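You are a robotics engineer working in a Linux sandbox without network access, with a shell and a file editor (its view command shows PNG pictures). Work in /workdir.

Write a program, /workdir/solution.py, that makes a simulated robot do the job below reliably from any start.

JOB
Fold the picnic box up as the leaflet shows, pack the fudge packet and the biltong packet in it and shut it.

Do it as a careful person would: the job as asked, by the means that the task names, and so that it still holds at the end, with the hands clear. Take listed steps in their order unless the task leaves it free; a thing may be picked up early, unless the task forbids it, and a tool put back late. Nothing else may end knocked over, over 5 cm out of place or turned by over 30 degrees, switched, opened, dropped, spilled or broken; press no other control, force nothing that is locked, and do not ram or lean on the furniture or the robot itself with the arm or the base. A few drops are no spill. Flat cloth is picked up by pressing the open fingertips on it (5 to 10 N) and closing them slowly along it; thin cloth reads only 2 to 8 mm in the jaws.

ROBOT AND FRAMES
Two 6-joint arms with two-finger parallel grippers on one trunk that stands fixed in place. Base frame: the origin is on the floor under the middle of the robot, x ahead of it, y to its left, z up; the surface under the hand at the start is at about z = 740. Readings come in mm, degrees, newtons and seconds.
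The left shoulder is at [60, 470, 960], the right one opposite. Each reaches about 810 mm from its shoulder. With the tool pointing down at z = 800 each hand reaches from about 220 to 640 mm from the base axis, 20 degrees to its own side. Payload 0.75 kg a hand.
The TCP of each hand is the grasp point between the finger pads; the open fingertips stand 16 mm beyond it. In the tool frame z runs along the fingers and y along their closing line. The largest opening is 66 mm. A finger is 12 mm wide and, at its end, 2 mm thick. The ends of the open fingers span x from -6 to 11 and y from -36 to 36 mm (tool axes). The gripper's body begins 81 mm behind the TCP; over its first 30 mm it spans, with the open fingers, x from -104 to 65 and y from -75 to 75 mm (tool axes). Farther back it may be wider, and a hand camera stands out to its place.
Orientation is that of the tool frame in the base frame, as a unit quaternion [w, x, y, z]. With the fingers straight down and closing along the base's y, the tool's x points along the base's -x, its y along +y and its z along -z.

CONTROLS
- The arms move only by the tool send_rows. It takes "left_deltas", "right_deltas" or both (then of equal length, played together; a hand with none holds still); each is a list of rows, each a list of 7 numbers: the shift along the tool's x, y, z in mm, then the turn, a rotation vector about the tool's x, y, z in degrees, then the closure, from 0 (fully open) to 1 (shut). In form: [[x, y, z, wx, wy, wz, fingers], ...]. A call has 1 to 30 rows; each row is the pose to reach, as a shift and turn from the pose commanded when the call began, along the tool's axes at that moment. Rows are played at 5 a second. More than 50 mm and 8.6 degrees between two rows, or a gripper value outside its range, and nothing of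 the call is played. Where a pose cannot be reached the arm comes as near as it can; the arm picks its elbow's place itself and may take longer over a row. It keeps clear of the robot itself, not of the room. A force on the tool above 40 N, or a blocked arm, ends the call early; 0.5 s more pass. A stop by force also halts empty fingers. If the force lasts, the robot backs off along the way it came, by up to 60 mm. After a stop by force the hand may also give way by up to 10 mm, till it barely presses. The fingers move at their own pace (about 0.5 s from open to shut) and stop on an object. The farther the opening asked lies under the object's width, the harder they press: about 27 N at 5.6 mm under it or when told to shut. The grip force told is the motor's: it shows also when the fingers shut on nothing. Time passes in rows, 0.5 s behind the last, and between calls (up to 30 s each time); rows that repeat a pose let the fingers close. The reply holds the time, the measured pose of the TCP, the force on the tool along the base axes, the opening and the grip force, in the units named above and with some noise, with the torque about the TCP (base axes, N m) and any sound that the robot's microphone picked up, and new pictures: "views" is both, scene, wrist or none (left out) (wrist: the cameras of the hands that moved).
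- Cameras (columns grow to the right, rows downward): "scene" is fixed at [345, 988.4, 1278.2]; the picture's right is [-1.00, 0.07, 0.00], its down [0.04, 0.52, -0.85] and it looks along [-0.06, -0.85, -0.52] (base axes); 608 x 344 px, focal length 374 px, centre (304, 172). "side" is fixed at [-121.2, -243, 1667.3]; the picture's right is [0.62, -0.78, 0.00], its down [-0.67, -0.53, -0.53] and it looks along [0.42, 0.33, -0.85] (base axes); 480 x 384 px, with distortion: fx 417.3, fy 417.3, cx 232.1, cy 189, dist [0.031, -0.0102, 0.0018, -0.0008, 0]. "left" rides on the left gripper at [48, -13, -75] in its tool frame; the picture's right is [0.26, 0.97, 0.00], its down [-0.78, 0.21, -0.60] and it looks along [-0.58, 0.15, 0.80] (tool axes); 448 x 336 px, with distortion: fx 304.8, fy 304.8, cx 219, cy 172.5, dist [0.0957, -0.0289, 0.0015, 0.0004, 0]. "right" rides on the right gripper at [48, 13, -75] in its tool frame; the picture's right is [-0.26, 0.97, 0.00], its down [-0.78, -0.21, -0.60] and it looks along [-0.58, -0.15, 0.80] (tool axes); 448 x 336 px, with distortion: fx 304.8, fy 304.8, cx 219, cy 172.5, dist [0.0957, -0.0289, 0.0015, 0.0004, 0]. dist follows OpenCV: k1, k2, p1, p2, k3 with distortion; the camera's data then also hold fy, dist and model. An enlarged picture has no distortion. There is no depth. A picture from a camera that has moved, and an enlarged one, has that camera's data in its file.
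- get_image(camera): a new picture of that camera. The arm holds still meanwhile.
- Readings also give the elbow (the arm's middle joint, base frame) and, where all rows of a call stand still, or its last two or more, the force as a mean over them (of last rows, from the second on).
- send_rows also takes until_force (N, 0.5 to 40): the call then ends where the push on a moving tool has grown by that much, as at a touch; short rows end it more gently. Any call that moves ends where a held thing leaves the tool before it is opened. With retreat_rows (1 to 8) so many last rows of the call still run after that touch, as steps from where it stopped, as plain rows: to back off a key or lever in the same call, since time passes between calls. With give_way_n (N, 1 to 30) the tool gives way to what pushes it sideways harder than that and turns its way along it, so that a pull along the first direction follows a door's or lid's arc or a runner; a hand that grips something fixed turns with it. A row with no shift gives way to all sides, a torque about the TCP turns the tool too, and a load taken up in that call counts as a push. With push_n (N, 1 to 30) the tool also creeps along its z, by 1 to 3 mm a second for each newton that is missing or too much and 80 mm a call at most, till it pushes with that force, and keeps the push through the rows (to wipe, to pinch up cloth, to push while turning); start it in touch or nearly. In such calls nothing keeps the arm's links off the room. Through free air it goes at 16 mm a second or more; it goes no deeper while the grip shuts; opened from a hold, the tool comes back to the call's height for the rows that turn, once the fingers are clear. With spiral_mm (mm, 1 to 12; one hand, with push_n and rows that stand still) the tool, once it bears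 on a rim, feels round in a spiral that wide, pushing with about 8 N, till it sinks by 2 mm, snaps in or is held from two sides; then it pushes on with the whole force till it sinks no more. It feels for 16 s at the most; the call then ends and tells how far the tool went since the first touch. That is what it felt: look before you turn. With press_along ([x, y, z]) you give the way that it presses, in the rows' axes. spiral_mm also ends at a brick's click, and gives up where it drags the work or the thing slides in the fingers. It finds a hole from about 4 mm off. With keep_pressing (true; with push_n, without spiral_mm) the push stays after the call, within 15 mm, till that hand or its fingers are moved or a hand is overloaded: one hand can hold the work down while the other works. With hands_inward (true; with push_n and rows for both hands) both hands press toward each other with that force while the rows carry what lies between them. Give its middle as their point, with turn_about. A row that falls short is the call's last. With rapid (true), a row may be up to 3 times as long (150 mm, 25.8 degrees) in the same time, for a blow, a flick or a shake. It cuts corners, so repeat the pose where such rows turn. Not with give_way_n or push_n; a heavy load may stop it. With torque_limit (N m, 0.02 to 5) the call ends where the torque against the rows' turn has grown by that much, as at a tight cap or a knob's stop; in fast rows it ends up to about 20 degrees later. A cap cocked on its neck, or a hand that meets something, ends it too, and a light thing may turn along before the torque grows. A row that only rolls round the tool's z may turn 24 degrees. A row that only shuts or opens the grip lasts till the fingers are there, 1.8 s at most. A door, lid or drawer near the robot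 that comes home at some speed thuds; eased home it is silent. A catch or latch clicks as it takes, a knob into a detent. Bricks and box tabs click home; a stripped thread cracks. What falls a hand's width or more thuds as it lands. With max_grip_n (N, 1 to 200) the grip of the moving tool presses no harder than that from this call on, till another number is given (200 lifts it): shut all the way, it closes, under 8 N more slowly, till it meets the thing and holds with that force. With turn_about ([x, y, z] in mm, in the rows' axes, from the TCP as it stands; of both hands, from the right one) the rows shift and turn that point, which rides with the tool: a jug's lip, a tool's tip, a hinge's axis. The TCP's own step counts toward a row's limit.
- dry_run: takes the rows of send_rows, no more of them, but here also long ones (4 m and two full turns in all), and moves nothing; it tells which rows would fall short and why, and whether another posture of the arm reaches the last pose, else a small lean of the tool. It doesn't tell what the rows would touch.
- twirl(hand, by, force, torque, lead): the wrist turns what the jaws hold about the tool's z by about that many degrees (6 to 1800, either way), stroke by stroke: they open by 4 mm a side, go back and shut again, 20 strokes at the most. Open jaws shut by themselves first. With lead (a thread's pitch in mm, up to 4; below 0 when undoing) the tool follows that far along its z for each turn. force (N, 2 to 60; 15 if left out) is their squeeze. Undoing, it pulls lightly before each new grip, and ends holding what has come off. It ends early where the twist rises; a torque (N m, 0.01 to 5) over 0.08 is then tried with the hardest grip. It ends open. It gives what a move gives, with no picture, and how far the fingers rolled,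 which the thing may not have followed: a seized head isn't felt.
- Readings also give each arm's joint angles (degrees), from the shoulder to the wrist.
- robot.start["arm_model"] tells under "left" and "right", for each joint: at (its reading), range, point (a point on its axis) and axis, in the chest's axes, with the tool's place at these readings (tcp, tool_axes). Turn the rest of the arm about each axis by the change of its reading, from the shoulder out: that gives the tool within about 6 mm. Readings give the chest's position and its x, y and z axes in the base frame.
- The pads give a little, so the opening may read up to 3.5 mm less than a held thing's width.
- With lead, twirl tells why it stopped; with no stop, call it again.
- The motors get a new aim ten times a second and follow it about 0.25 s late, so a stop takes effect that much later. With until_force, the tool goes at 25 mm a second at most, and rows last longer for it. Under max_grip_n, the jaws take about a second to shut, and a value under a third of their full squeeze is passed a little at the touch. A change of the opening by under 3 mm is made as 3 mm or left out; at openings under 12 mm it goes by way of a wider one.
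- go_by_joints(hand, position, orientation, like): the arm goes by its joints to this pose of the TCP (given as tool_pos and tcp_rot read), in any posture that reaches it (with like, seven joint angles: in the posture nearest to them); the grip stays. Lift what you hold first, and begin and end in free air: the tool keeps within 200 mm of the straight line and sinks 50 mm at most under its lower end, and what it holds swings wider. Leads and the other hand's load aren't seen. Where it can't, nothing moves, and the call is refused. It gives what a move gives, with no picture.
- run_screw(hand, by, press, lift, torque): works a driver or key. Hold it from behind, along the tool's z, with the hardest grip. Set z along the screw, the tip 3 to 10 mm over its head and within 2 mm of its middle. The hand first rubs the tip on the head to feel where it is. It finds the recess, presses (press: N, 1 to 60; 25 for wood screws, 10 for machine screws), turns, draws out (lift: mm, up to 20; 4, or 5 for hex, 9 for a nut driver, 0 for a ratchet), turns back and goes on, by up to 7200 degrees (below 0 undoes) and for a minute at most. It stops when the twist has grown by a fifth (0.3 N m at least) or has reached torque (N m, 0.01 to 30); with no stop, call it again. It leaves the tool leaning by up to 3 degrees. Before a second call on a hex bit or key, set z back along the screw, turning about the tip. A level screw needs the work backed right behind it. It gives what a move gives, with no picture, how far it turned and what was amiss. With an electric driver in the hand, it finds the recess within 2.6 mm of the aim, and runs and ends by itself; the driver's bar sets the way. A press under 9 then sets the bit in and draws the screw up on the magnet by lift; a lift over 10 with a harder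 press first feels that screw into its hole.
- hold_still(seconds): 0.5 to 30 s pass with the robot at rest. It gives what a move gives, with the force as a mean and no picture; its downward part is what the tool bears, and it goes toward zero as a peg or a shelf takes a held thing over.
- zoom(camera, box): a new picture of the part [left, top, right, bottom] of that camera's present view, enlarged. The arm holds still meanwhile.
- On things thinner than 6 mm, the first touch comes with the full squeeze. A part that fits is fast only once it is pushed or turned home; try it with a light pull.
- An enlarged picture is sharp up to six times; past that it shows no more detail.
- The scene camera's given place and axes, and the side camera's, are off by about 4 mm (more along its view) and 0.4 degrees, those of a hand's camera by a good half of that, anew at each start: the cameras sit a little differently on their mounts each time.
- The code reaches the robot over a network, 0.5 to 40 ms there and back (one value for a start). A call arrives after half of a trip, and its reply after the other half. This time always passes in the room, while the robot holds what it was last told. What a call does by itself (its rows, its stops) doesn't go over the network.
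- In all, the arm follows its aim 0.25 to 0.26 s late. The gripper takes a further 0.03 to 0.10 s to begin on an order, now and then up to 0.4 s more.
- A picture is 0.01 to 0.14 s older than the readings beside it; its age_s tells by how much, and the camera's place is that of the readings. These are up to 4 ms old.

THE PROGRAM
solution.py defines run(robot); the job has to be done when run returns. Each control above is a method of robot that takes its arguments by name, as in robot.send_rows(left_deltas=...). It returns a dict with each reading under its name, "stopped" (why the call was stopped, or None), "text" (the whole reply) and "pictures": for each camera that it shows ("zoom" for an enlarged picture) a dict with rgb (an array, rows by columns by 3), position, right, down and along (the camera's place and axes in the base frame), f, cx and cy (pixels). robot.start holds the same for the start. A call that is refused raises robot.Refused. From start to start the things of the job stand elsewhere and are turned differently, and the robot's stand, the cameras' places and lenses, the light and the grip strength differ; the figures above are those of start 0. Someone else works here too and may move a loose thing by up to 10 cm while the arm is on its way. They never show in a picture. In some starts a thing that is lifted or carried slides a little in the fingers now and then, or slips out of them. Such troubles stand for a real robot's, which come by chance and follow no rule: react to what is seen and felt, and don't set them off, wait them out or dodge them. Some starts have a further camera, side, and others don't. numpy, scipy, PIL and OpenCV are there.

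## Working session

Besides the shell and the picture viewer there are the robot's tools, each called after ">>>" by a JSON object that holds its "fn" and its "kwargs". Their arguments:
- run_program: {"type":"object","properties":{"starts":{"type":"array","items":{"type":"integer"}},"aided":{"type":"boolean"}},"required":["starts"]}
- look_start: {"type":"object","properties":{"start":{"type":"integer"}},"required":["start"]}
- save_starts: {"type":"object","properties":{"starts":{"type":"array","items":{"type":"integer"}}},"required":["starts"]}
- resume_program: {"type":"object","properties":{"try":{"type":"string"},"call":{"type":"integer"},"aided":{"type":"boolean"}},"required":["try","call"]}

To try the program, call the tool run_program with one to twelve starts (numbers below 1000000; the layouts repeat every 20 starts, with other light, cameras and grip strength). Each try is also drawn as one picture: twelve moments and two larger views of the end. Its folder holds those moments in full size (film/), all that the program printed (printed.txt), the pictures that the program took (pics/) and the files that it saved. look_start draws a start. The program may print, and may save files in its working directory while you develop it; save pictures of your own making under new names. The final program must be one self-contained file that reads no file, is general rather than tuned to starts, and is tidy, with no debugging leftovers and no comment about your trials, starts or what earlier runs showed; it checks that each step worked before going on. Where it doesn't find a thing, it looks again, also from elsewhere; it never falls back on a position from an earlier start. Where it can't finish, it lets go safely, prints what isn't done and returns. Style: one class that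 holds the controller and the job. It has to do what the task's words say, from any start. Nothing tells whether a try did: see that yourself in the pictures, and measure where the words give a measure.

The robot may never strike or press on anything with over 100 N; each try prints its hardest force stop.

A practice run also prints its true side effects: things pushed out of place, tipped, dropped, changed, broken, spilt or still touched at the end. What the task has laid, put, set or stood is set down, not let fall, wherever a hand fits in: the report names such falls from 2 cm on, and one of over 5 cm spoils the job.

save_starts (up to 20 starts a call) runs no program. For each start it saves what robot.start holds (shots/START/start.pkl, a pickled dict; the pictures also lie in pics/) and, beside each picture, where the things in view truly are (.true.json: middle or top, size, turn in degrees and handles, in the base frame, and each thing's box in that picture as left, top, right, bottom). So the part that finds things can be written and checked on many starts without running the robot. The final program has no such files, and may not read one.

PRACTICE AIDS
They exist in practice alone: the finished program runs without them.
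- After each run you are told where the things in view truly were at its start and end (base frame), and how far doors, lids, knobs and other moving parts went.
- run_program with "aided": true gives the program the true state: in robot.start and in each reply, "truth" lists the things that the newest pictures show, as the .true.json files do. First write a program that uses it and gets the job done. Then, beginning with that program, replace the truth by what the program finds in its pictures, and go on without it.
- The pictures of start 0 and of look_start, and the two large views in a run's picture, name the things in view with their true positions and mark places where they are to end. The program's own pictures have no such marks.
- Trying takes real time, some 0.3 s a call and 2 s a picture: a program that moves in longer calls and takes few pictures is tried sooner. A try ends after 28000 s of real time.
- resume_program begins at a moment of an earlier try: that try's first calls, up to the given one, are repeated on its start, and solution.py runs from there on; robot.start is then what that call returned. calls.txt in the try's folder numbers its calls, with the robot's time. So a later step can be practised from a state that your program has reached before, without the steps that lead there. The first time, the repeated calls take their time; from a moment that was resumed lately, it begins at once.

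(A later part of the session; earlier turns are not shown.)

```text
truly, parts that move: picnic box left front ear turns from 90 (shut) to 0 (open) degrees: -0 at the start, -0 to -0 on the way, -0 at the end; picnic box inner wall turns from 90 (shut) to 0 (open) degrees: -0 at the start, -0 to -0 on the way, -0 at the end; picnic box wall top turns from 90 (shut) to 0 (open) degrees: -0 at the start, -0 to -0 on the way, -0 at the end; picnic box right side turns from 90 (shut) to 0 (open) degrees: -0 at the start, -0 to -0 on the way, -0 at the end; picnic box right back ear turns from 90 (shut) to 0 (open) degrees: 0 at the start, 0 to 0 on the way, 0 at the end; picnic box front wall turns from 90 (shut) to 0 (open) degrees: -0 at the start, -0 to -0 on the way, -0 at the end; picnic box back wall turns from 90 (shut) to 0 (open) degrees: -0 at the start, -0 to -0 on the way, -0 at the end; picnic box right front ear turns from 90 (shut) to 0 (open) degrees: -0 at the start, -0 to -0 on the way, -0 at the end
Traceback (most recent call last):
  File "solution.py", line 1550, in run
    job.say("END", f"t={job.reading['time']:.0f} real={time.time() - job.t0:.0f}", angles(job.true_folds()), *[fmt((vec(*job.truth[n + ' packet']['centre']) - job.at(0, 0, 0, b)) @ rz(b[2])) for n in PACKETS if n + ' packet' in job.truth])
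                        ~~~~~~~~~~~^^^^^^^^
KeyError: 'time'

start 3: the program crashed; ended at 49 s after 19 calls; force stops 0; side effects: none; picture: runs/053_start3/film.png
truly, at the start (base frame, mm): picnic box middle [364.0, 154.0, 741.0], turned 9.0 degrees; fudge packet middle [314.0, -134.0, 751.0], turned -92.0 degrees; picnic box inside top [364.0, 156.0, 743.0], turned 9.0 degrees; biltong packet middle [428.0, -137.0, 751.0], turned -129.0 degrees; picnic box right back ear middle [458.0, 288.0, 741.0], turned to 0.0 degrees (shut 90.0, open 0.0); picnic box back wall middle [346.0, 271.0, 741.0], turned to -0.0 degrees (shut 90.0, open 0.0); picnic box leaflet middle [624.0, 361.0, 873.0], turned -90.0 degrees; picnic box right lid wing middle [430.0, 402.0, 741.0], turned to 0.0 degrees (shut 90.0, open 0.0); picnic box right side middle [476.0, 172.0, 741.0], turned to 0.0 degrees (shut 90.0, open 0.0); picnic box lid middle [329.0, 383.0, 741.0], turned to 0.0 degrees (shut 90.0, open 0.0); picnic box inner wall middle [391.0, -21.0, 741.0], turned to -0.0 degrees (shut 90.0, open 0.0); picnic box wall top middle [387.0, 8.0, 741.0], turned to -0.0 degrees (shut 90.0, open 0.0); picnic box left front ear middle [270.0, 21.0, 741.0], turned to -0.0 degrees (shut 90.0, open 0.0); picnic box front wall middle [382.0, 37.0, 741.0], turned to -0.0 degrees (shut 90.0, open 0.0); picnic box left back ear middle [234.0, 253.0, 741.0], turned to 0.0 degrees (shut 90.0, open 0.0); picnic box left lid wing middle [227.0, 371.0, 741.0], turned to 0.0 degrees (shut 90.0, open 0.0)
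truly, at the end (base frame, mm): picnic box middle [364.0, 154.0, 741.0], turned 9.0 degrees; fudge packet middle [314.0, -134.0, 751.0], turned -92.0 degrees; picnic box inside top [364.0, 156.0, 743.0], turned 9.0 degrees; biltong packet middle [428.0, -137.0, 751.0], turned -129.0 degrees; picnic box inner wall middle [391.0, -21.0, 741.0], turned to -0.0 degrees (shut 90.0, open 0.0); picnic box wall top middle [387.0, 8.0, 741.0], turned to -0.0 degrees (shut 90.0, open 0.0); picnic box front wall middle [382.0, 37.0, 741.0], turned to -0.0 degrees (shut 90.0, open 0.0); soap mould leaflet middle [626.0, -76.0, 873.0], turned 90.0 degrees; picnic box right front ear middle [494.0, 55.0, 741.0], turned to -0.0 degrees (shut 90.0, open 0.0); picnic box left front ear middle [270.0, 21.0, 741.0], turned to -0.0 degrees (shut 90.0, open 0.0); picnic box lid middle [329.0, 383.0, 741.0], turned to 0.0 degrees (shut 90.0, open 0.0); picnic box right side middle [476.0, 172.0, 741.0], turned to 0.0 degrees (shut 90.0, open 0.0); picnic box lid flap middle [312.0, 490.0, 741.0], turned to 0.0 degrees (shut 90.0, open 0.0); picnic box right lid wing middle [430.0, 402.0, 741.0], turned to 0.0 degrees (shut 90.0, open 0.0); picnic box left side middle [252.0, 137.0, 741.0], turned to 0.0 degrees (shut 90.0, open 0.0); picnic box left lid wing middle [227.0, 371.0, 741.0], turned to 0.0 degrees (shut 90.0, open 0.0)
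truly, parts that move: picnic box right back ear turns from 90 (shut) to 0 (open) degrees: 0 at the start, 0 to 0 on the way, 0 at the end; picnic box back wall turns from 90 (shut) to 0 (open) degrees: -0 at the start, -0 to -0 on the way, -0 at the end; picnic box right lid wing turns from 90 (shut) to 0 (open) degrees: 0 at the start, 0 to 0 on the way, 0 at the end; picnic box right side turns from 90 (shut) to 0 (open) degrees: 0 at the start, 0 to 0 on the way, 0 at the end; picnic box lid turns from 90 (shut) to 0 (open) degrees: 0 at the start, 0 to 0 on the way, 0 at the end; picnic box inner wall turns from 90 (shut) to 0 (open) degrees: -0 at the start, -0 to -0 on the way, -0 at the end; picnic box wall top turns from 90 (shut) to 0 (open) degrees: -0 at the start, -0 to -0 on the way, -0 at the end; picnic box left front ear turns from 90 (shut) to 0 (open) degrees: -0 at the start, -0 to -0 on the way, -0 at the end
Traceback (most recent call last):
  File "solution.py", line 1550, in run
    job.say("END", f"t={job.reading['time']:.0f} real={time.time() - job.t0:.0f}", angles(job.true_folds()), *[fmt((vec(*job.truth[n + ' packet']['centre']) - job.at(0, 0, 0, b)) @ rz(b[2])) for n in PACKETS if n + ' packet' in job.truth])
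                        ~~~~~~~~~~~^^^^^^^^
KeyError: 'time'

start 5: the program crashed; ended at 37 s after 17 calls; force stops 0; side effects: none; picture: runs/053_start5/film.png
truly, at the start (base frame, mm): picnic box middle [385.0, 211.0, 741.0], turned -1.0 degrees; fudge packet middle [255.0, -66.0, 751.0], turned -107.0 degrees; picnic box inside top [385.0, 213.0, 743.0], turned -1.0 degrees; biltong packet middle [418.0, -70.0, 751.0], turned 179.0 degrees; picnic box back wall middle [388.0, 329.0, 741.0], turned to -0.0 degrees (shut 90.0, open 0.0); picnic box lid middle [391.0, 442.0, 741.0], turned to 0.0 degrees (shut 90.0, open 0.0); picnic box inner wall middle [381.0, 34.0, 741.0], turned to -0.0 degrees (shut 90.0, open 0.0); picnic box wall top middle [382.0, 63.0, 741.0], turned to -0.0 degrees (shut 90.0, open 0.0); picnic box left back ear middle [275.0, 331.0, 741.0], turned to 0.0 degrees (shut 90.0, open 0.0); picnic box left lid wing middle [289.0, 448.0, 741.0], turned to 0.0 degrees (shut 90.0, open 0.0); picnic box right back ear middle [501.0, 326.0, 741.0], turned to 0.0 degrees (shut 90.0, open 0.0); picnic box leaflet middle [624.0, 411.0, 873.0], turned -90.0 degrees; picnic box right lid wing middle [494.0, 443.0, 741.0], turned to 0.0 degrees (shut 90.0, open 0.0); picnic box front wall middle [382.0, 93.0, 741.0], turned to -0.0 degrees (shut 90.0, open 0.0); picnic box left front ear middle [269.0, 96.0, 741.0], turned to -0.0 degrees (shut 90.0, open 0.0); picnic box lid flap middle [394.0, 551.0, 741.0], turned to 0.0 degrees (shut 90.0, open 0.0)
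truly, at the end (base frame, mm): picnic box middle [385.0, 211.0, 741.0], turned -1.0 degrees; fudge packet middle [255.0, -66.0, 751.0], turned -107.0 degrees; picnic box inside top [385.0, 213.0, 743.0], turned -1.0 degrees; biltong packet middle [418.0, -70.0, 751.0], turned 179.0 degrees; picnic box inner wall middle [381.0, 34.0, 741.0], turned to -0.0 degrees (shut 90.0, open 0.0); picnic box wall top middle [382.0, 63.0, 741.0], turned to -0.0 degrees (shut 90.0, open 0.0); picnic box lid middle [391.0, 442.0, 741.0], turned to 0.0 degrees (shut 90.0, open 0.0); picnic box front wall middle [382.0, 93.0, 741.0], turned to -0.0 degrees (shut 90.0, open 0.0); picnic box right front ear middle [495.0, 91.0, 741.0], turned to -0.0 degrees (shut 90.0, open 0.0); picnic box back wall middle [388.0, 329.0, 741.0], turned to -0.0 degrees (shut 90.0, open 0.0); picnic box left lid wing middle [289.0, 448.0, 741.0], turned to 0.0 degrees (shut 90.0, open 0.0); picnic box right lid wing middle [494.0, 443.0, 741.0], turned to 0.0 degrees (shut 90.0, open 0.0); soap mould leaflet middle [626.0, -26.0, 873.0], turned 90.0 degrees; picnic box left back ear middle [275.0, 331.0, 741.0], turned to 0.0 degrees (shut 90.0, open 0.0); picnic box lid flap middle [394.0, 551.0, 741.0], turned to 0.0 degrees (shut 90.0, open 0.0); picnic box right back ear middle [501.0, 326.0, 741.0], turned to 0.0 degrees (shut 90.0, open 0.0)
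truly, parts that move: picnic box back wall turns from 90 (shut) to 0 (open) degrees: -0 at the start, -0 to -0 on the way, -0 at the end; picnic box lid turns from 90 (shut) to 0 (open) degrees: 0 at the start, 0 to 0 on the way, 0 at the end; picnic box inner wall turns from 90 (shut) to 0 (open) degrees: -0 at the start, -0 to -0 on the way, -0 at the end; picnic box wall top turns from 90 (shut) to 0 (open) degrees: -0 at the start, -0 to -0 on the way, -0 at the end; picnic box left back ear turns from 90 (shut) to 0 (open) degrees: 0 at the start, 0 to 0 on the way, 0 at the end; picnic box left lid wing turns from 90 (shut) to 0 (open) degrees: 0 at the start, 0 to 0 on the way, 0 at the end; picnic box right back ear turns from 90 (shut) to 0 (open) degrees: 0 at the start, 0 to 0 on the way, 0 at the end; picnic box right lid wing turns from 90 (shut) to 0 (open) degrees: 0 at the start, 0 to 0 on the way, 0 at the end
Traceback (most recent call last):
  File "solution.py", line 1550, in run
    job.say("END", f"t={job.reading['time']:.0f} real={time.time() - job.t0:.0f}", angles(job.true_folds()), *[fmt((vec(*job.truth[n + ' packet']['centre']) - job.at(0, 0, 0, b)) @ rz(b[2])) for n in PACKETS if n + ' packet' in job.truth])
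                        ~~~~~~~~~~~^^^^^^^^
KeyError: 'time'

start 7: the program crashed; ended at 37 s after 17 calls; force stops 0; side effects: none; picture: runs/053_start7/film.png
truly, at the start (base frame, mm): picnic box middle [311.0, 183.0, 741.0], turned 21.0 degrees; fudge packet middle [271.0, -107.0, 751.0], turned 130.0 degrees; picnic box inside top [311.0, 185.0, 743.0], turned 21.0 degrees; biltong packet middle [422.0, -116.0, 751.0], turned -23.0 degrees; picnic box leaflet middle [624.0, 361.0, 873.0], turned -90.0 degrees; picnic box right back ear middle [375.0, 333.0, 741.0], turned to 0.0 degrees (shut 90.0, open 0.0); picnic box inner wall middle [374.0, 17.0, 741.0], turned to -0.0 degrees (shut 90.0, open 0.0); picnic box wall top middle [364.0, 44.0, 741.0], turned to -0.0 degrees (shut 90.0, open 0.0); picnic box right side middle [417.0, 223.0, 741.0], turned to -0.0 degrees (shut 90.0, open 0.0); picnic box left front ear middle [247.0, 33.0, 741.0], turned to -0.0 degrees (shut 90.0, open 0.0); picnic box front wall middle [353.0, 72.0, 741.0], turned to -0.0 degrees (shut 90.0, open 0.0); picnic box right lid wing middle [324.0, 439.0, 741.0], turned to 0.0 degrees (shut 90.0, open 0.0); picnic box back wall middle [269.0, 294.0, 741.0], turned to -0.0 degrees (shut 90.0, open 0.0); picnic box right front ear middle [459.0, 113.0, 741.0], turned to -0.0 degrees (shut 90.0, open 0.0); soap mould leaflet middle [626.0, -76.0, 873.0], turned 90.0 degrees; picnic box lid middle [230.0, 399.0, 741.0], turned to -0.0 degrees (shut 90.0, open 0.0)
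truly, at the end (base frame, mm): picnic box middle [311.0, 183.0, 741.0], turned 21.0 degrees; fudge packet middle [271.0, -107.0, 751.0], turned 130.0 degrees; picnic box inside top [311.0, 185.0, 743.0], turned 21.0 degrees; biltong packet middle [422.0, -116.0, 751.0], turned -23.0 degrees; picnic box inner wall middle [374.0, 17.0, 741.0], turned to -0.0 degrees (shut 90.0, open 0.0); picnic box back wall middle [269.0, 294.0, 741.0], turned to -0.0 degrees (shut 90.0, open 0.0); picnic box wall top middle [364.0, 44.0, 741.0], turned to -0.0 degrees (shut 90.0, open 0.0); picnic box right back ear middle [375.0, 333.0, 741.0], turned to 0.0 degrees (shut 90.0, open 0.0); picnic box lid middle [230.0, 399.0, 741.0], turned to -0.0 degrees (shut 90.0, open 0.0); picnic box right lid wing middle [324.0, 439.0, 741.0], turned to 0.0 degrees (shut 90.0, open 0.0); soap mould leaflet middle [626.0, -76.0, 873.0], turned 90.0 degrees; picnic box front wall middle [353.0, 72.0, 741.0], turned to -0.0 degrees (shut 90.0, open 0.0); picnic box left back ear middle [164.0, 253.0, 741.0], turned to 0.0 degrees (shut 90.0, open 0.0); picnic box left lid wing middle [132.0, 366.0, 741.0], turned to 0.0 degrees (shut 90.0, open 0.0); picnic box right front ear middle [459.0, 113.0, 741.0], turned to -0.0 degrees (shut 90.0, open 0.0); picnic box right side middle [417.0, 223.0, 741.0], turned to -0.0 degrees (shut 90.0, open 0.0)
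truly, parts that move: picnic box right back ear turns from 90 (shut) to 0 (open) degrees: 0 at the start, 0 to 0 on the way, 0 at the end; picnic box inner wall turns from 90 (shut) to 0 (open) degrees: -0 at the start, -0 to -0 on the way, -0 at the end; picnic box wall top turns from 90 (shut) to 0 (open) degrees: -0 at the start, -0 to -0 on the way, -0 at the end; picnic box right side turns from 90 (shut) to 0 (open) degrees: -0 at the start, -0 to -0 on the way, -0 at the end; picnic box left front ear turns from 90 (shut) to 0 (open) degrees: -0 at the start, -0 to -0 on the way, -0 at the end; picnic box front wall turns from 90 (shut) to 0 (open) degrees: -0 at the start, -0 to -0 on the way, -0 at the end; picnic box right lid wing turns from 90 (shut) to 0 (open) degrees: 0 at the start, 0 to 0 on the way, 0 at the end; picnic box back wall turns from 90 (shut) to 0 (open) degrees: -0 at the start, -0 to -0 on the way, -0 at the end
Traceback (most recent call last):
  File "solution.py", line 1550, in run
    job.say("END", f"t={job.reading['time']:.0f} real={time.time() - job.t0:.0f}", angles(job.true_folds()), *[fmt((vec(*job.truth[n + ' packet']['centre']) - job.at(0, 0, 0, b)) @ rz(b[2])) for n in PACKETS if n + ' packet' in job.truth])
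                        ~~~~~~~~~~~^^^^^^^^
KeyError: 'time'

start 8: the program ran to its end; ended at 210 s after 120 calls; force stops 0; side effects: none; picture: runs/053_start8/film.png
truly, at the start (base frame, mm): picnic box middle [259.0, 76.0, 741.0], turned 12.0 degrees; fudge packet middle [234.0, -258.0, 751.0], turned -68.0 degrees; picnic box inside top [259.0, 78.0, 743.0], turned 12.0 degrees; biltong packet middle [379.0, -287.0, 751.0], turned -66.0 degrees; picnic box right side middle [370.0, 100.0, 741.0], turned to -0.0 degrees (shut 90.0, open 0.0); picnic box right front ear middle [395.0, -14.0, 741.0], turned to -0.0 degrees (shut 90.0, open 0.0); picnic box right back ear middle [344.0, 215.0, 741.0], turned to 0.0 degrees (shut 90.0, open 0.0); picnic box front wall middle [285.0, -39.0, 741.0], turned to -0.0 degrees (shut 90.0, open 0.0); picnic box back wall middle [234.0, 192.0, 741.0], turned to -0.0 degrees (shut 90.0, open 0.0); picnic box wall top middle [291.0, -68.0, 741.0], turned to -0.0 degrees (shut 90.0, open 0.0); picnic box inner wall middle [297.0, -97.0, 741.0], turned to -0.0 degrees (shut 90.0, open 0.0); picnic box left side middle [149.0, 52.0, 741.0], turned to 0.0 degrees (shut 90.0, open 0.0); picnic box left front ear middle [174.0, -63.0, 741.0], turned to -0.0 degrees (shut 90.0, open 0.0); picnic box leaflet middle [574.0, 261.0, 873.0], turned -90.0 degrees; picnic box left back ear middle [124.0, 167.0, 741.0], turned to 0.0 degrees (shut 90.0, open 0.0); picnic box right lid wing middle [309.0, 328.0, 741.0], turned to 0.0 degrees (shut 90.0, open 0.0)
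truly, at the end (base frame, mm): picnic box middle [361.0, 83.0, 742.0], turned 5.0 degrees; fudge packet middle [234.0, -258.0, 751.0], turned -68.0 degrees; picnic box inside top [361.0, 84.0, 743.0], turned 5.0 degrees; biltong packet middle [379.0, -287.0, 751.0], turned -66.0 degrees; picnic box right side middle [452.0, 91.0, 768.0], turned to 79.7 degrees (shut 90.0, open 0.0); picnic box left side middle [249.0, 72.0, 742.0], turned to 0.0 degrees (shut 90.0, open 0.0); picnic box left front ear middle [260.0, -45.0, 742.0], turned to 0.0 degrees (shut 90.0, open 0.0); picnic box right back ear middle [441.0, 208.0, 768.0], turned to -0.5 degrees (shut 90.0, open 0.0); picnic box back wall middle [350.0, 200.0, 741.0], turned to -0.0 degrees (shut 90.0, open 0.0); picnic box front wall middle [373.0, -35.0, 742.0], turned to 0.0 degrees (shut 90.0, open 0.0); picnic box right front ear middle [464.0, -26.0, 768.0], turned to -0.5 degrees (shut 90.0, open 0.0); picnic box wall top middle [376.0, -65.0, 742.0], turned to 0.2 degrees (shut 90.0, open 0.0); picnic box left back ear middle [238.0, 189.0, 742.0], turned to 0.0 degrees (shut 90.0, open 0.0); picnic box inner wall middle [378.0, -94.0, 742.0], turned to -0.0 degrees (shut 90.0, open 0.0); picnic box leaflet middle [574.0, 261.0, 873.0], turned -90.0 degrees; picnic box lid middle [339.0, 313.0, 741.0], turned to 0.0 degrees (shut 90.0, open 0.0)
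truly, parts that move: picnic box right side turns from 90 (shut) to 0 (open) degrees: -0 at the start, -0 to 139.1 on the way, 79.7 at the end; picnic box right front ear turns from 90 (shut) to 0 (open) degrees: -0 at the start, -9.1 to -0 on the way, -0.5 at the end; picnic box right back ear turns from 90 (shut) to 0 (open) degrees: 0 at the start, -9.1 to 0 on the way, -0.5 at the end; picnic box front wall turns from 90 (shut) to 0 (open) degrees: -0 at the start, -0 to -0 on the way, 0 at the end; picnic box back wall turns from 90 (shut) to 0 (open) degrees: -0 at the start, -0 to -0 on the way, -0 at the end; picnic box wall top turns from 90 (shut) to 0 (open) degrees: -0 at the start, -0 to 0.2 on the way, 0.2 at the end; picnic box inner wall turns from 90 (shut) to 0 (open) degrees: -0 at the start, -0 to -0 on the way, -0 at the end; picnic box left side turns from 90 (shut) to 0 (open) degrees: 0 at the start, 0 to 0 on the way, 0 at the end
Stopped: left hand out of reach, approached as far as the arm can: row 1 (row 1: the arm can't take that pose from this posture; short by 0.0 mm and 3.0 degrees). Not done: fold the near side, fold the far side, fold the far front ear, fold the far back ear, fold the near front ear, fold the near back ear, clear the working area, roll the front wall over the ears, fold the back wall and the flap, fold the far wing, fold the near wing, lift the lid off the table, pack the biltong packet, pack the fudge packet, shut the lid.

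start 12: the program crashed; ended at 41 s after 17 calls; force stops 0; side effects: none; picture: runs/053_start12/film.png
truly, at the start (base frame, mm): picnic box middle [375.0, 124.0, 741.0], turned 8.0 degrees; fudge packet middle [304.0, -193.0, 751.0], turned -94.0 degrees; picnic box inside top [375.0, 126.0, 743.0], turned 8.0 degrees; biltong packet middle [424.0, -258.0, 751.0], turned 177.0 degrees; picnic box left side middle [263.0, 109.0, 741.0], turned to 0.0 degrees (shut 90.0, open 0.0); picnic box front wall middle [391.0, 7.0, 741.0], turned to -0.0 degrees (shut 90.0, open 0.0); picnic box left front ear middle [279.0, -7.0, 741.0], turned to -0.0 degrees (shut 90.0, open 0.0); picnic box wall top middle [395.0, -22.0, 741.0], turned to -0.0 degrees (shut 90.0, open 0.0); picnic box inner wall middle [399.0, -52.0, 741.0], turned to -0.0 degrees (shut 90.0, open 0.0); picnic box right side middle [487.0, 140.0, 741.0], turned to 0.0 degrees (shut 90.0, open 0.0); picnic box back wall middle [359.0, 242.0, 741.0], turned to -0.0 degrees (shut 90.0, open 0.0); picnic box right front ear middle [503.0, 23.0, 741.0], turned to -0.0 degrees (shut 90.0, open 0.0); picnic box left back ear middle [247.0, 225.0, 741.0], turned to 0.0 degrees (shut 90.0, open 0.0); picnic box right back ear middle [471.0, 256.0, 741.0], turned to 0.0 degrees (shut 90.0, open 0.0); picnic box lid middle [344.0, 354.0, 741.0], turned to 0.0 degrees (shut 90.0, open 0.0); soap mould leaflet middle [676.0, -126.0, 873.0], turned 90.0 degrees
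truly, at the end (base frame, mm): picnic box middle [375.0, 124.0, 741.0], turned 8.0 degrees; fudge packet middle [304.0, -193.0, 751.0], turned -94.0 degrees; picnic box inside top [375.0, 126.0, 743.0], turned 8.0 degrees; biltong packet middle [424.0, -258.0, 751.0], turned 177.0 degrees; picnic box back wall middle [359.0, 242.0, 741.0], turned to -0.0 degrees (shut 90.0, open 0.0); picnic box lid middle [344.0, 354.0, 741.0], turned to 0.0 degrees (shut 90.0, open 0.0); picnic box inner wall middle [399.0, -52.0, 741.0], turned to -0.0 degrees (shut 90.0, open 0.0); picnic box right back ear middle [471.0, 256.0, 741.0], turned to 0.0 degrees (shut 90.0, open 0.0); picnic box left front ear middle [279.0, -7.0, 741.0], turned to -0.0 degrees (shut 90.0, open 0.0); picnic box right lid wing middle [445.0, 371.0, 741.0], turned to 0.0 degrees (shut 90.0, open 0.0); picnic box wall top middle [395.0, -22.0, 741.0], turned to -0.0 degrees (shut 90.0, open 0.0); picnic box left back ear middle [247.0, 225.0, 741.0], turned to 0.0 degrees (shut 90.0, open 0.0); picnic box left lid wing middle [242.0, 343.0, 741.0], turned to 0.0 degrees (shut 90.0, open 0.0); picnic box front wall middle [391.0, 7.0, 741.0], turned to -0.0 degrees (shut 90.0, open 0.0); picnic box lid flap middle [329.0, 461.0, 741.0], turned to 0.0 degrees (shut 90.0, open 0.0); picnic box right side middle [487.0, 140.0, 741.0], turned to 0.0 degrees (shut 90.0, open 0.0)
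truly, parts that move: picnic box left side turns from 90 (shut) to 0 (open) degrees: 0 at the start, 0 to 0 on the way, 0 at the end; picnic box front wall turns from 90 (shut) to 0 (open) degrees: -0 at the start, -0 to -0 on the way, -0 at the end; picnic box left front ear turns from 90 (shut) to 0 (open) degrees: -0 at the start, -0 to -0 on the way, -0 at the end; picnic box wall top turns from 90 (shut) to 0 (open) degrees: -0 at the start, -0 to -0 on the way, -0 at the end; picnic box inner wall turns from 90 (shut) to 0 (open) degrees: -0 at the start, -0 to -0 on the way, -0 at the end; picnic box right side turns from 90 (shut) to 0 (open) degrees: 0 at the start, 0 to 0 on the way, 0 at the end; picnic box back wall turns from 90 (shut) to 0 (open) degrees: -0 at the start, -0 to -0 on the way, -0 at the end; picnic box right front ear turns from 90 (shut) to 0 (open) degrees: -0 at the start, -0 to -0 on the way, -0 at the end
Traceback (most recent call last):
  File "solution.py", line 1550, in run
    job.say("END", f"t={job.reading['time']:.0f} real={time.time() - job.t0:.0f}", angles(job.true_folds()), *[fmt((vec(*job.truth[n + ' packet']['centre']) - job.at(0, 0, 0, b)) @ rz(b[2])) for n in PACKETS if n + ' packet' in job.truth])
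                        ~~~~~~~~~~~^^^^^^^^
KeyError: 'time'

start 17: the program crashed; ended at 40 s after 16 calls; force stops 0; side effects: none; picture: runs/053_start17/film.png
truly, at the start (base frame, mm): picnic box middle [400.0, 122.0, 741.0], turned 0.0 degrees; fudge packet middle [361.0, -174.0, 751.0], turned 73.0 degrees; picnic box inside top [400.0, 123.0, 743.0], turned 0.0 degrees; biltong packet middle [479.0, -295.0, 751.0], turned 145.0 degrees; picnic box left side middle [287.0, 121.0, 741.0], turned to -0.0 degrees (shut 90.0, open 0.0); picnic box front wall middle [400.0, 3.0, 741.0], turned to -0.0 degrees (shut 90.0, open 0.0); picnic box left front ear middle [287.0, 4.0, 741.0], turned to -0.0 degrees (shut 90.0, open 0.0); picnic box wall top middle [400.0, -27.0, 741.0], turned to -0.0 degrees (shut 90.0, open 0.0); picnic box inner wall middle [400.0, -56.0, 741.0], turned to 0.0 degrees (shut 90.0, open 0.0); picnic box back wall middle [399.0, 240.0, 741.0], turned to -0.0 degrees (shut 90.0, open 0.0); picnic box left back ear middle [286.0, 239.0, 741.0], turned to 0.0 degrees (shut 90.0, open 0.0); picnic box right side middle [513.0, 122.0, 741.0], turned to 0.0 degrees (shut 90.0, open 0.0); picnic box right front ear middle [513.0, 4.0, 741.0], turned to -0.0 degrees (shut 90.0, open 0.0); soap mould leaflet middle [726.0, -176.0, 873.0], turned 90.0 degrees; picnic box right back ear middle [512.0, 239.0, 741.0], turned to 0.0 degrees (shut 90.0, open 0.0); picnic box lid middle [399.0, 353.0, 741.0], turned to 0.0 degrees (shut 90.0, open 0.0)
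truly, at the end (base frame, mm): picnic box middle [400.0, 122.0, 741.0], turned 0.0 degrees; fudge packet middle [361.0, -174.0, 751.0], turned 73.0 degrees; picnic box inside top [400.0, 123.0, 743.0], turned 0.0 degrees; biltong packet middle [479.0, -295.0, 751.0], turned 145.0 degrees; picnic box inner wall middle [400.0, -56.0, 741.0], turned to 0.0 degrees (shut 90.0, open 0.0); picnic box wall top middle [400.0, -27.0, 741.0], turned to -0.0 degrees (shut 90.0, open 0.0); picnic box lid middle [399.0, 353.0, 741.0], turned to 0.0 degrees (shut 90.0, open 0.0); picnic box front wall middle [400.0, 3.0, 741.0], turned to -0.0 degrees (shut 90.0, open 0.0); picnic box left lid wing middle [296.0, 356.0, 741.0], turned to 0.0 degrees (shut 90.0, open 0.0); picnic box left front ear middle [287.0, 4.0, 741.0], turned to -0.0 degrees (shut 90.0, open 0.0); picnic box back wall middle [399.0, 240.0, 741.0], turned to -0.0 degrees (shut 90.0, open 0.0); picnic box right lid wing middle [502.0, 357.0, 741.0], turned to 0.0 degrees (shut 90.0, open 0.0); picnic box lid flap middle [399.0, 461.0, 741.0], turned to 0.0 degrees (shut 90.0, open 0.0); picnic box left back ear middle [286.0, 239.0, 741.0], turned to 0.0 degrees (shut 90.0, open 0.0); picnic box right front ear middle [513.0, 4.0, 741.0], turned to -0.0 degrees (shut 90.0, open 0.0); picnic box right back ear middle [512.0, 239.0, 741.0], turned to 0.0 degrees (shut 90.0, open 0.0)
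truly, parts that move: picnic box left side turns from 90 (shut) to 0 (open) degrees: -0 at the start, -0 to -0 on the way, -0 at the end; picnic box front wall turns from 90 (shut) to 0 (open) degrees: -0 at the start, -0 to -0 on the way, -0 at the end; picnic box left front ear turns from 90 (shut) to 0 (open) degrees: -0 at the start, -0 to -0 on the way, -0 at the end; picnic box wall top turns from 90 (shut) to 0 (open) degrees: -0 at the start, -0 to -0 on the way, -0 at the end; picnic box inner wall turns from 90 (shut) to 0 (open) degrees: 0 at the start, 0 to 0 on the way, 0 at the end; picnic box back wall turns from 90 (shut) to 0 (open) degrees: -0 at the start, -0 to -0 on the way, -0 at the end; picnic box left back ear turns from 90 (shut) to 0 (open) degrees: 0 at the start, 0 to 0 on the way, 0 at the end; picnic box right side turns from 90 (shut) to 0 (open) degrees: 0 at the start, 0 to 0 on the way, 0 at the end
Traceback (most recent call last):
  File "solution.py", line 1550, in run
    job.say("END", f"t={job.reading['time']:.0f} real={time.time() - job.t0:.0f}", angles(job.true_folds()), *[fmt((vec(*job.truth[n + ' packet']['centre']) - job.at(0, 0, 0, b)) @ rz(b[2])) for n in PACKETS if n + ' packet' in job.truth])
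                        ~~~~~~~~~~~^^^^^^^^
KeyError: 'time'

start 19: the program crashed; ended at 50 s after 20 calls; force stops 0; side effects: none; picture: runs/053_start19/film.png
truly, at the start (base frame, mm): picnic box middle [365.0, 109.0, 741.0], turned 34.0 degrees; fudge packet middle [371.0, -221.0, 751.0], turned 112.0 degrees; picnic box inside top [364.0, 111.0, 743.0], turned 34.0 degrees; biltong packet middle [483.0, -143.0, 751.0], turned -59.0 degrees; picnic box back wall middle [299.0, 208.0, 741.0], turned to -0.0 degrees (shut 90.0, open 0.0); picnic box left side middle [271.0, 46.0, 741.0], turned to 0.0 degrees (shut 90.0, open 0.0); picnic box left back ear middle [206.0, 144.0, 741.0], turned to 0.0 degrees (shut 90.0, open 0.0); picnic box right side middle [459.0, 172.0, 741.0], turned to -0.0 degrees (shut 90.0, open 0.0); picnic box right back ear middle [393.0, 270.0, 741.0], turned to 0.0 degrees (shut 90.0, open 0.0); picnic box lid middle [236.0, 302.0, 741.0], turned to -0.0 degrees (shut 90.0, open 0.0); picnic box front wall middle [431.0, 11.0, 741.0], turned to -0.0 degrees (shut 90.0, open 0.0); picnic box left lid wing middle [149.0, 247.0, 741.0], turned to 0.0 degrees (shut 90.0, open 0.0); picnic box left front ear middle [336.0, -51.0, 741.0], turned to -0.0 degrees (shut 90.0, open 0.0); picnic box wall top middle [447.0, -14.0, 741.0], turned to -0.0 degrees (shut 90.0, open 0.0); picnic box right lid wing middle [320.0, 362.0, 741.0], turned to 0.0 degrees (shut 90.0, open 0.0); picnic box right front ear middle [524.0, 75.0, 741.0], turned to -0.0 degrees (shut 90.0, open 0.0)
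truly, at the end (base frame, mm): picnic box middle [365.0, 109.0, 741.0], turned 34.0 degrees; fudge packet middle [371.0, -221.0, 751.0], turned 112.0 degrees; picnic box inside top [364.0, 111.0, 743.0], turned 34.0 degrees; biltong packet middle [483.0, -143.0, 751.0], turned -59.0 degrees; picnic box inner wall middle [464.0, -38.0, 741.0], turned to -0.0 degrees (shut 90.0, open 0.0); picnic box wall top middle [447.0, -14.0, 741.0], turned to -0.0 degrees (shut 90.0, open 0.0); picnic box front wall middle [431.0, 11.0, 741.0], turned to -0.0 degrees (shut 90.0, open 0.0); picnic box left front ear middle [336.0, -51.0, 741.0], turned to -0.0 degrees (shut 90.0, open 0.0); soap mould leaflet middle [676.0, -76.0, 873.0], turned 90.0 degrees; picnic box right front ear middle [524.0, 75.0, 741.0], turned to -0.0 degrees (shut 90.0, open 0.0); picnic box left side middle [271.0, 46.0, 741.0], turned to 0.0 degrees (shut 90.0, open 0.0); picnic box right lid wing middle [320.0, 362.0, 741.0], turned to 0.0 degrees (shut 90.0, open 0.0); picnic box right side middle [459.0, 172.0, 741.0], turned to -0.0 degrees (shut 90.0, open 0.0); picnic box right back ear middle [393.0, 270.0, 741.0], turned to 0.0 degrees (shut 90.0, open 0.0); picnic box lid middle [236.0, 302.0, 741.0], turned to -0.0 degrees (shut 90.0, open 0.0); picnic box lid flap middle [176.0, 392.0, 741.0], turned to 0.0 degrees (shut 90.0, open 0.0)
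truly, parts that move: picnic box back wall turns from 90 (shut) to 0 (open) degrees: -0 at the start, -0 to -0 on the way, -0 at the end; picnic box left side turns from 90 (shut) to 0 (open) degrees: 0 at the start, 0 to 0 on the way, 0 at the end; picnic box left back ear turns from 90 (shut) to 0 (open) degrees: 0 at the start, 0 to 0 on the way, 0 at the end; picnic box right side turns from 90 (shut) to 0 (open) degrees: -0 at the start, -0 to -0 on the way, -0 at the end; picnic box right back ear turns from 90 (shut) to 0 (open) degrees: 0 at the start, 0 to 0 on the way, 0 at the end; picnic box lid turns from 90 (shut) to 0 (open) degrees: -0 at the start, -0 to -0 on the way, -0 at the end; picnic box front wall turns from 90 (shut) to 0 (open) degrees: -0 at the start, -0 to -0 on the way, -0 at the end; picnic box left lid wing turns from 90 (shut) to 0 (open) degrees: 0 at the start, 0 to 0 on the way, 0 at the end
Traceback (most recent call last):
  File "solution.py", line 1550, in run
    job.say("END", f"t={job.reading['time']:.0f} real={time.time() - job.t0:.0f}", angles(job.true_folds()), *[fmt((vec(*job.truth[n + ' packet']['centre']) - job.at(0, 0, 0, b)) @ rz(b[2])) for n in PACKETS if n + ' packet' in job.truth])
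                        ~~~~~~~~~~~^^^^^^^^
KeyError: 'time'
```

```bash
cd /workdir; ls; ls src dev; wc -l src/*.py; ls runs | tail -30
```

```text
__pycache__
dev
pics
runs
shots
solution.py
src
start0
dev:
_st.py
an.py
arm.py
ba.py
blank.png
blank_raw.png
build
cal.py
devjob.py
e1.py
e10.py
e11.py
e12.py
e13.py
e14.py
e15.py
e16.py
e17.py
e18.py
e19.py
e2.py
e20.py
e21.py
e22.py
e23.py
e24.py
e25.py
e26.py
e27.py
e28.py
e29.py
e3.py
e30.py
e31.py
e32.py
e33.py
e34.py
e4.py
e40.py
e41.py
e5.py
e6.py
e7.py
e8.py
e9.py
ed.py
geo.py
kin.py
l2
lay.py
lib.py
loc
m.png
m2.png
mk
mont.py
prim.py
rs
scene0.png
scene12.png
scene18.png
scene6.png
show
sim.py
sim2.py
st1.py
st2.py
st3.py
st4.py
st5.py
states.py
stiff.py
strk.py
summ.py
sw.sh
t.py
tab.py
tail.py
tp.py
tv.py
tv2.py
vis.py
x1.py

src:
p1.py
p2.py
p3.py
p4.py
p5.py
p6.py
p7.py
  154 src/p1.py
   92 src/p2.py
  154 src/p3.py
  269 src/p4.py
  154 src/p5.py
  402 src/p6.py
  203 src/p7.py
 1428 total
050_start16
050_start17
050_start2
050_start3
050_start5
050_start7
050_start8
051_start18
052_start0
052_start1
052_start11
052_start12
052_start15
052_start17
052_start19
052_start2
052_start3
052_start5
052_start7
052_start8
053_start0
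053_start1
053_start12
053_start17
053_start19
053_start2
053_start3
053_start5
053_start7
053_start8
```

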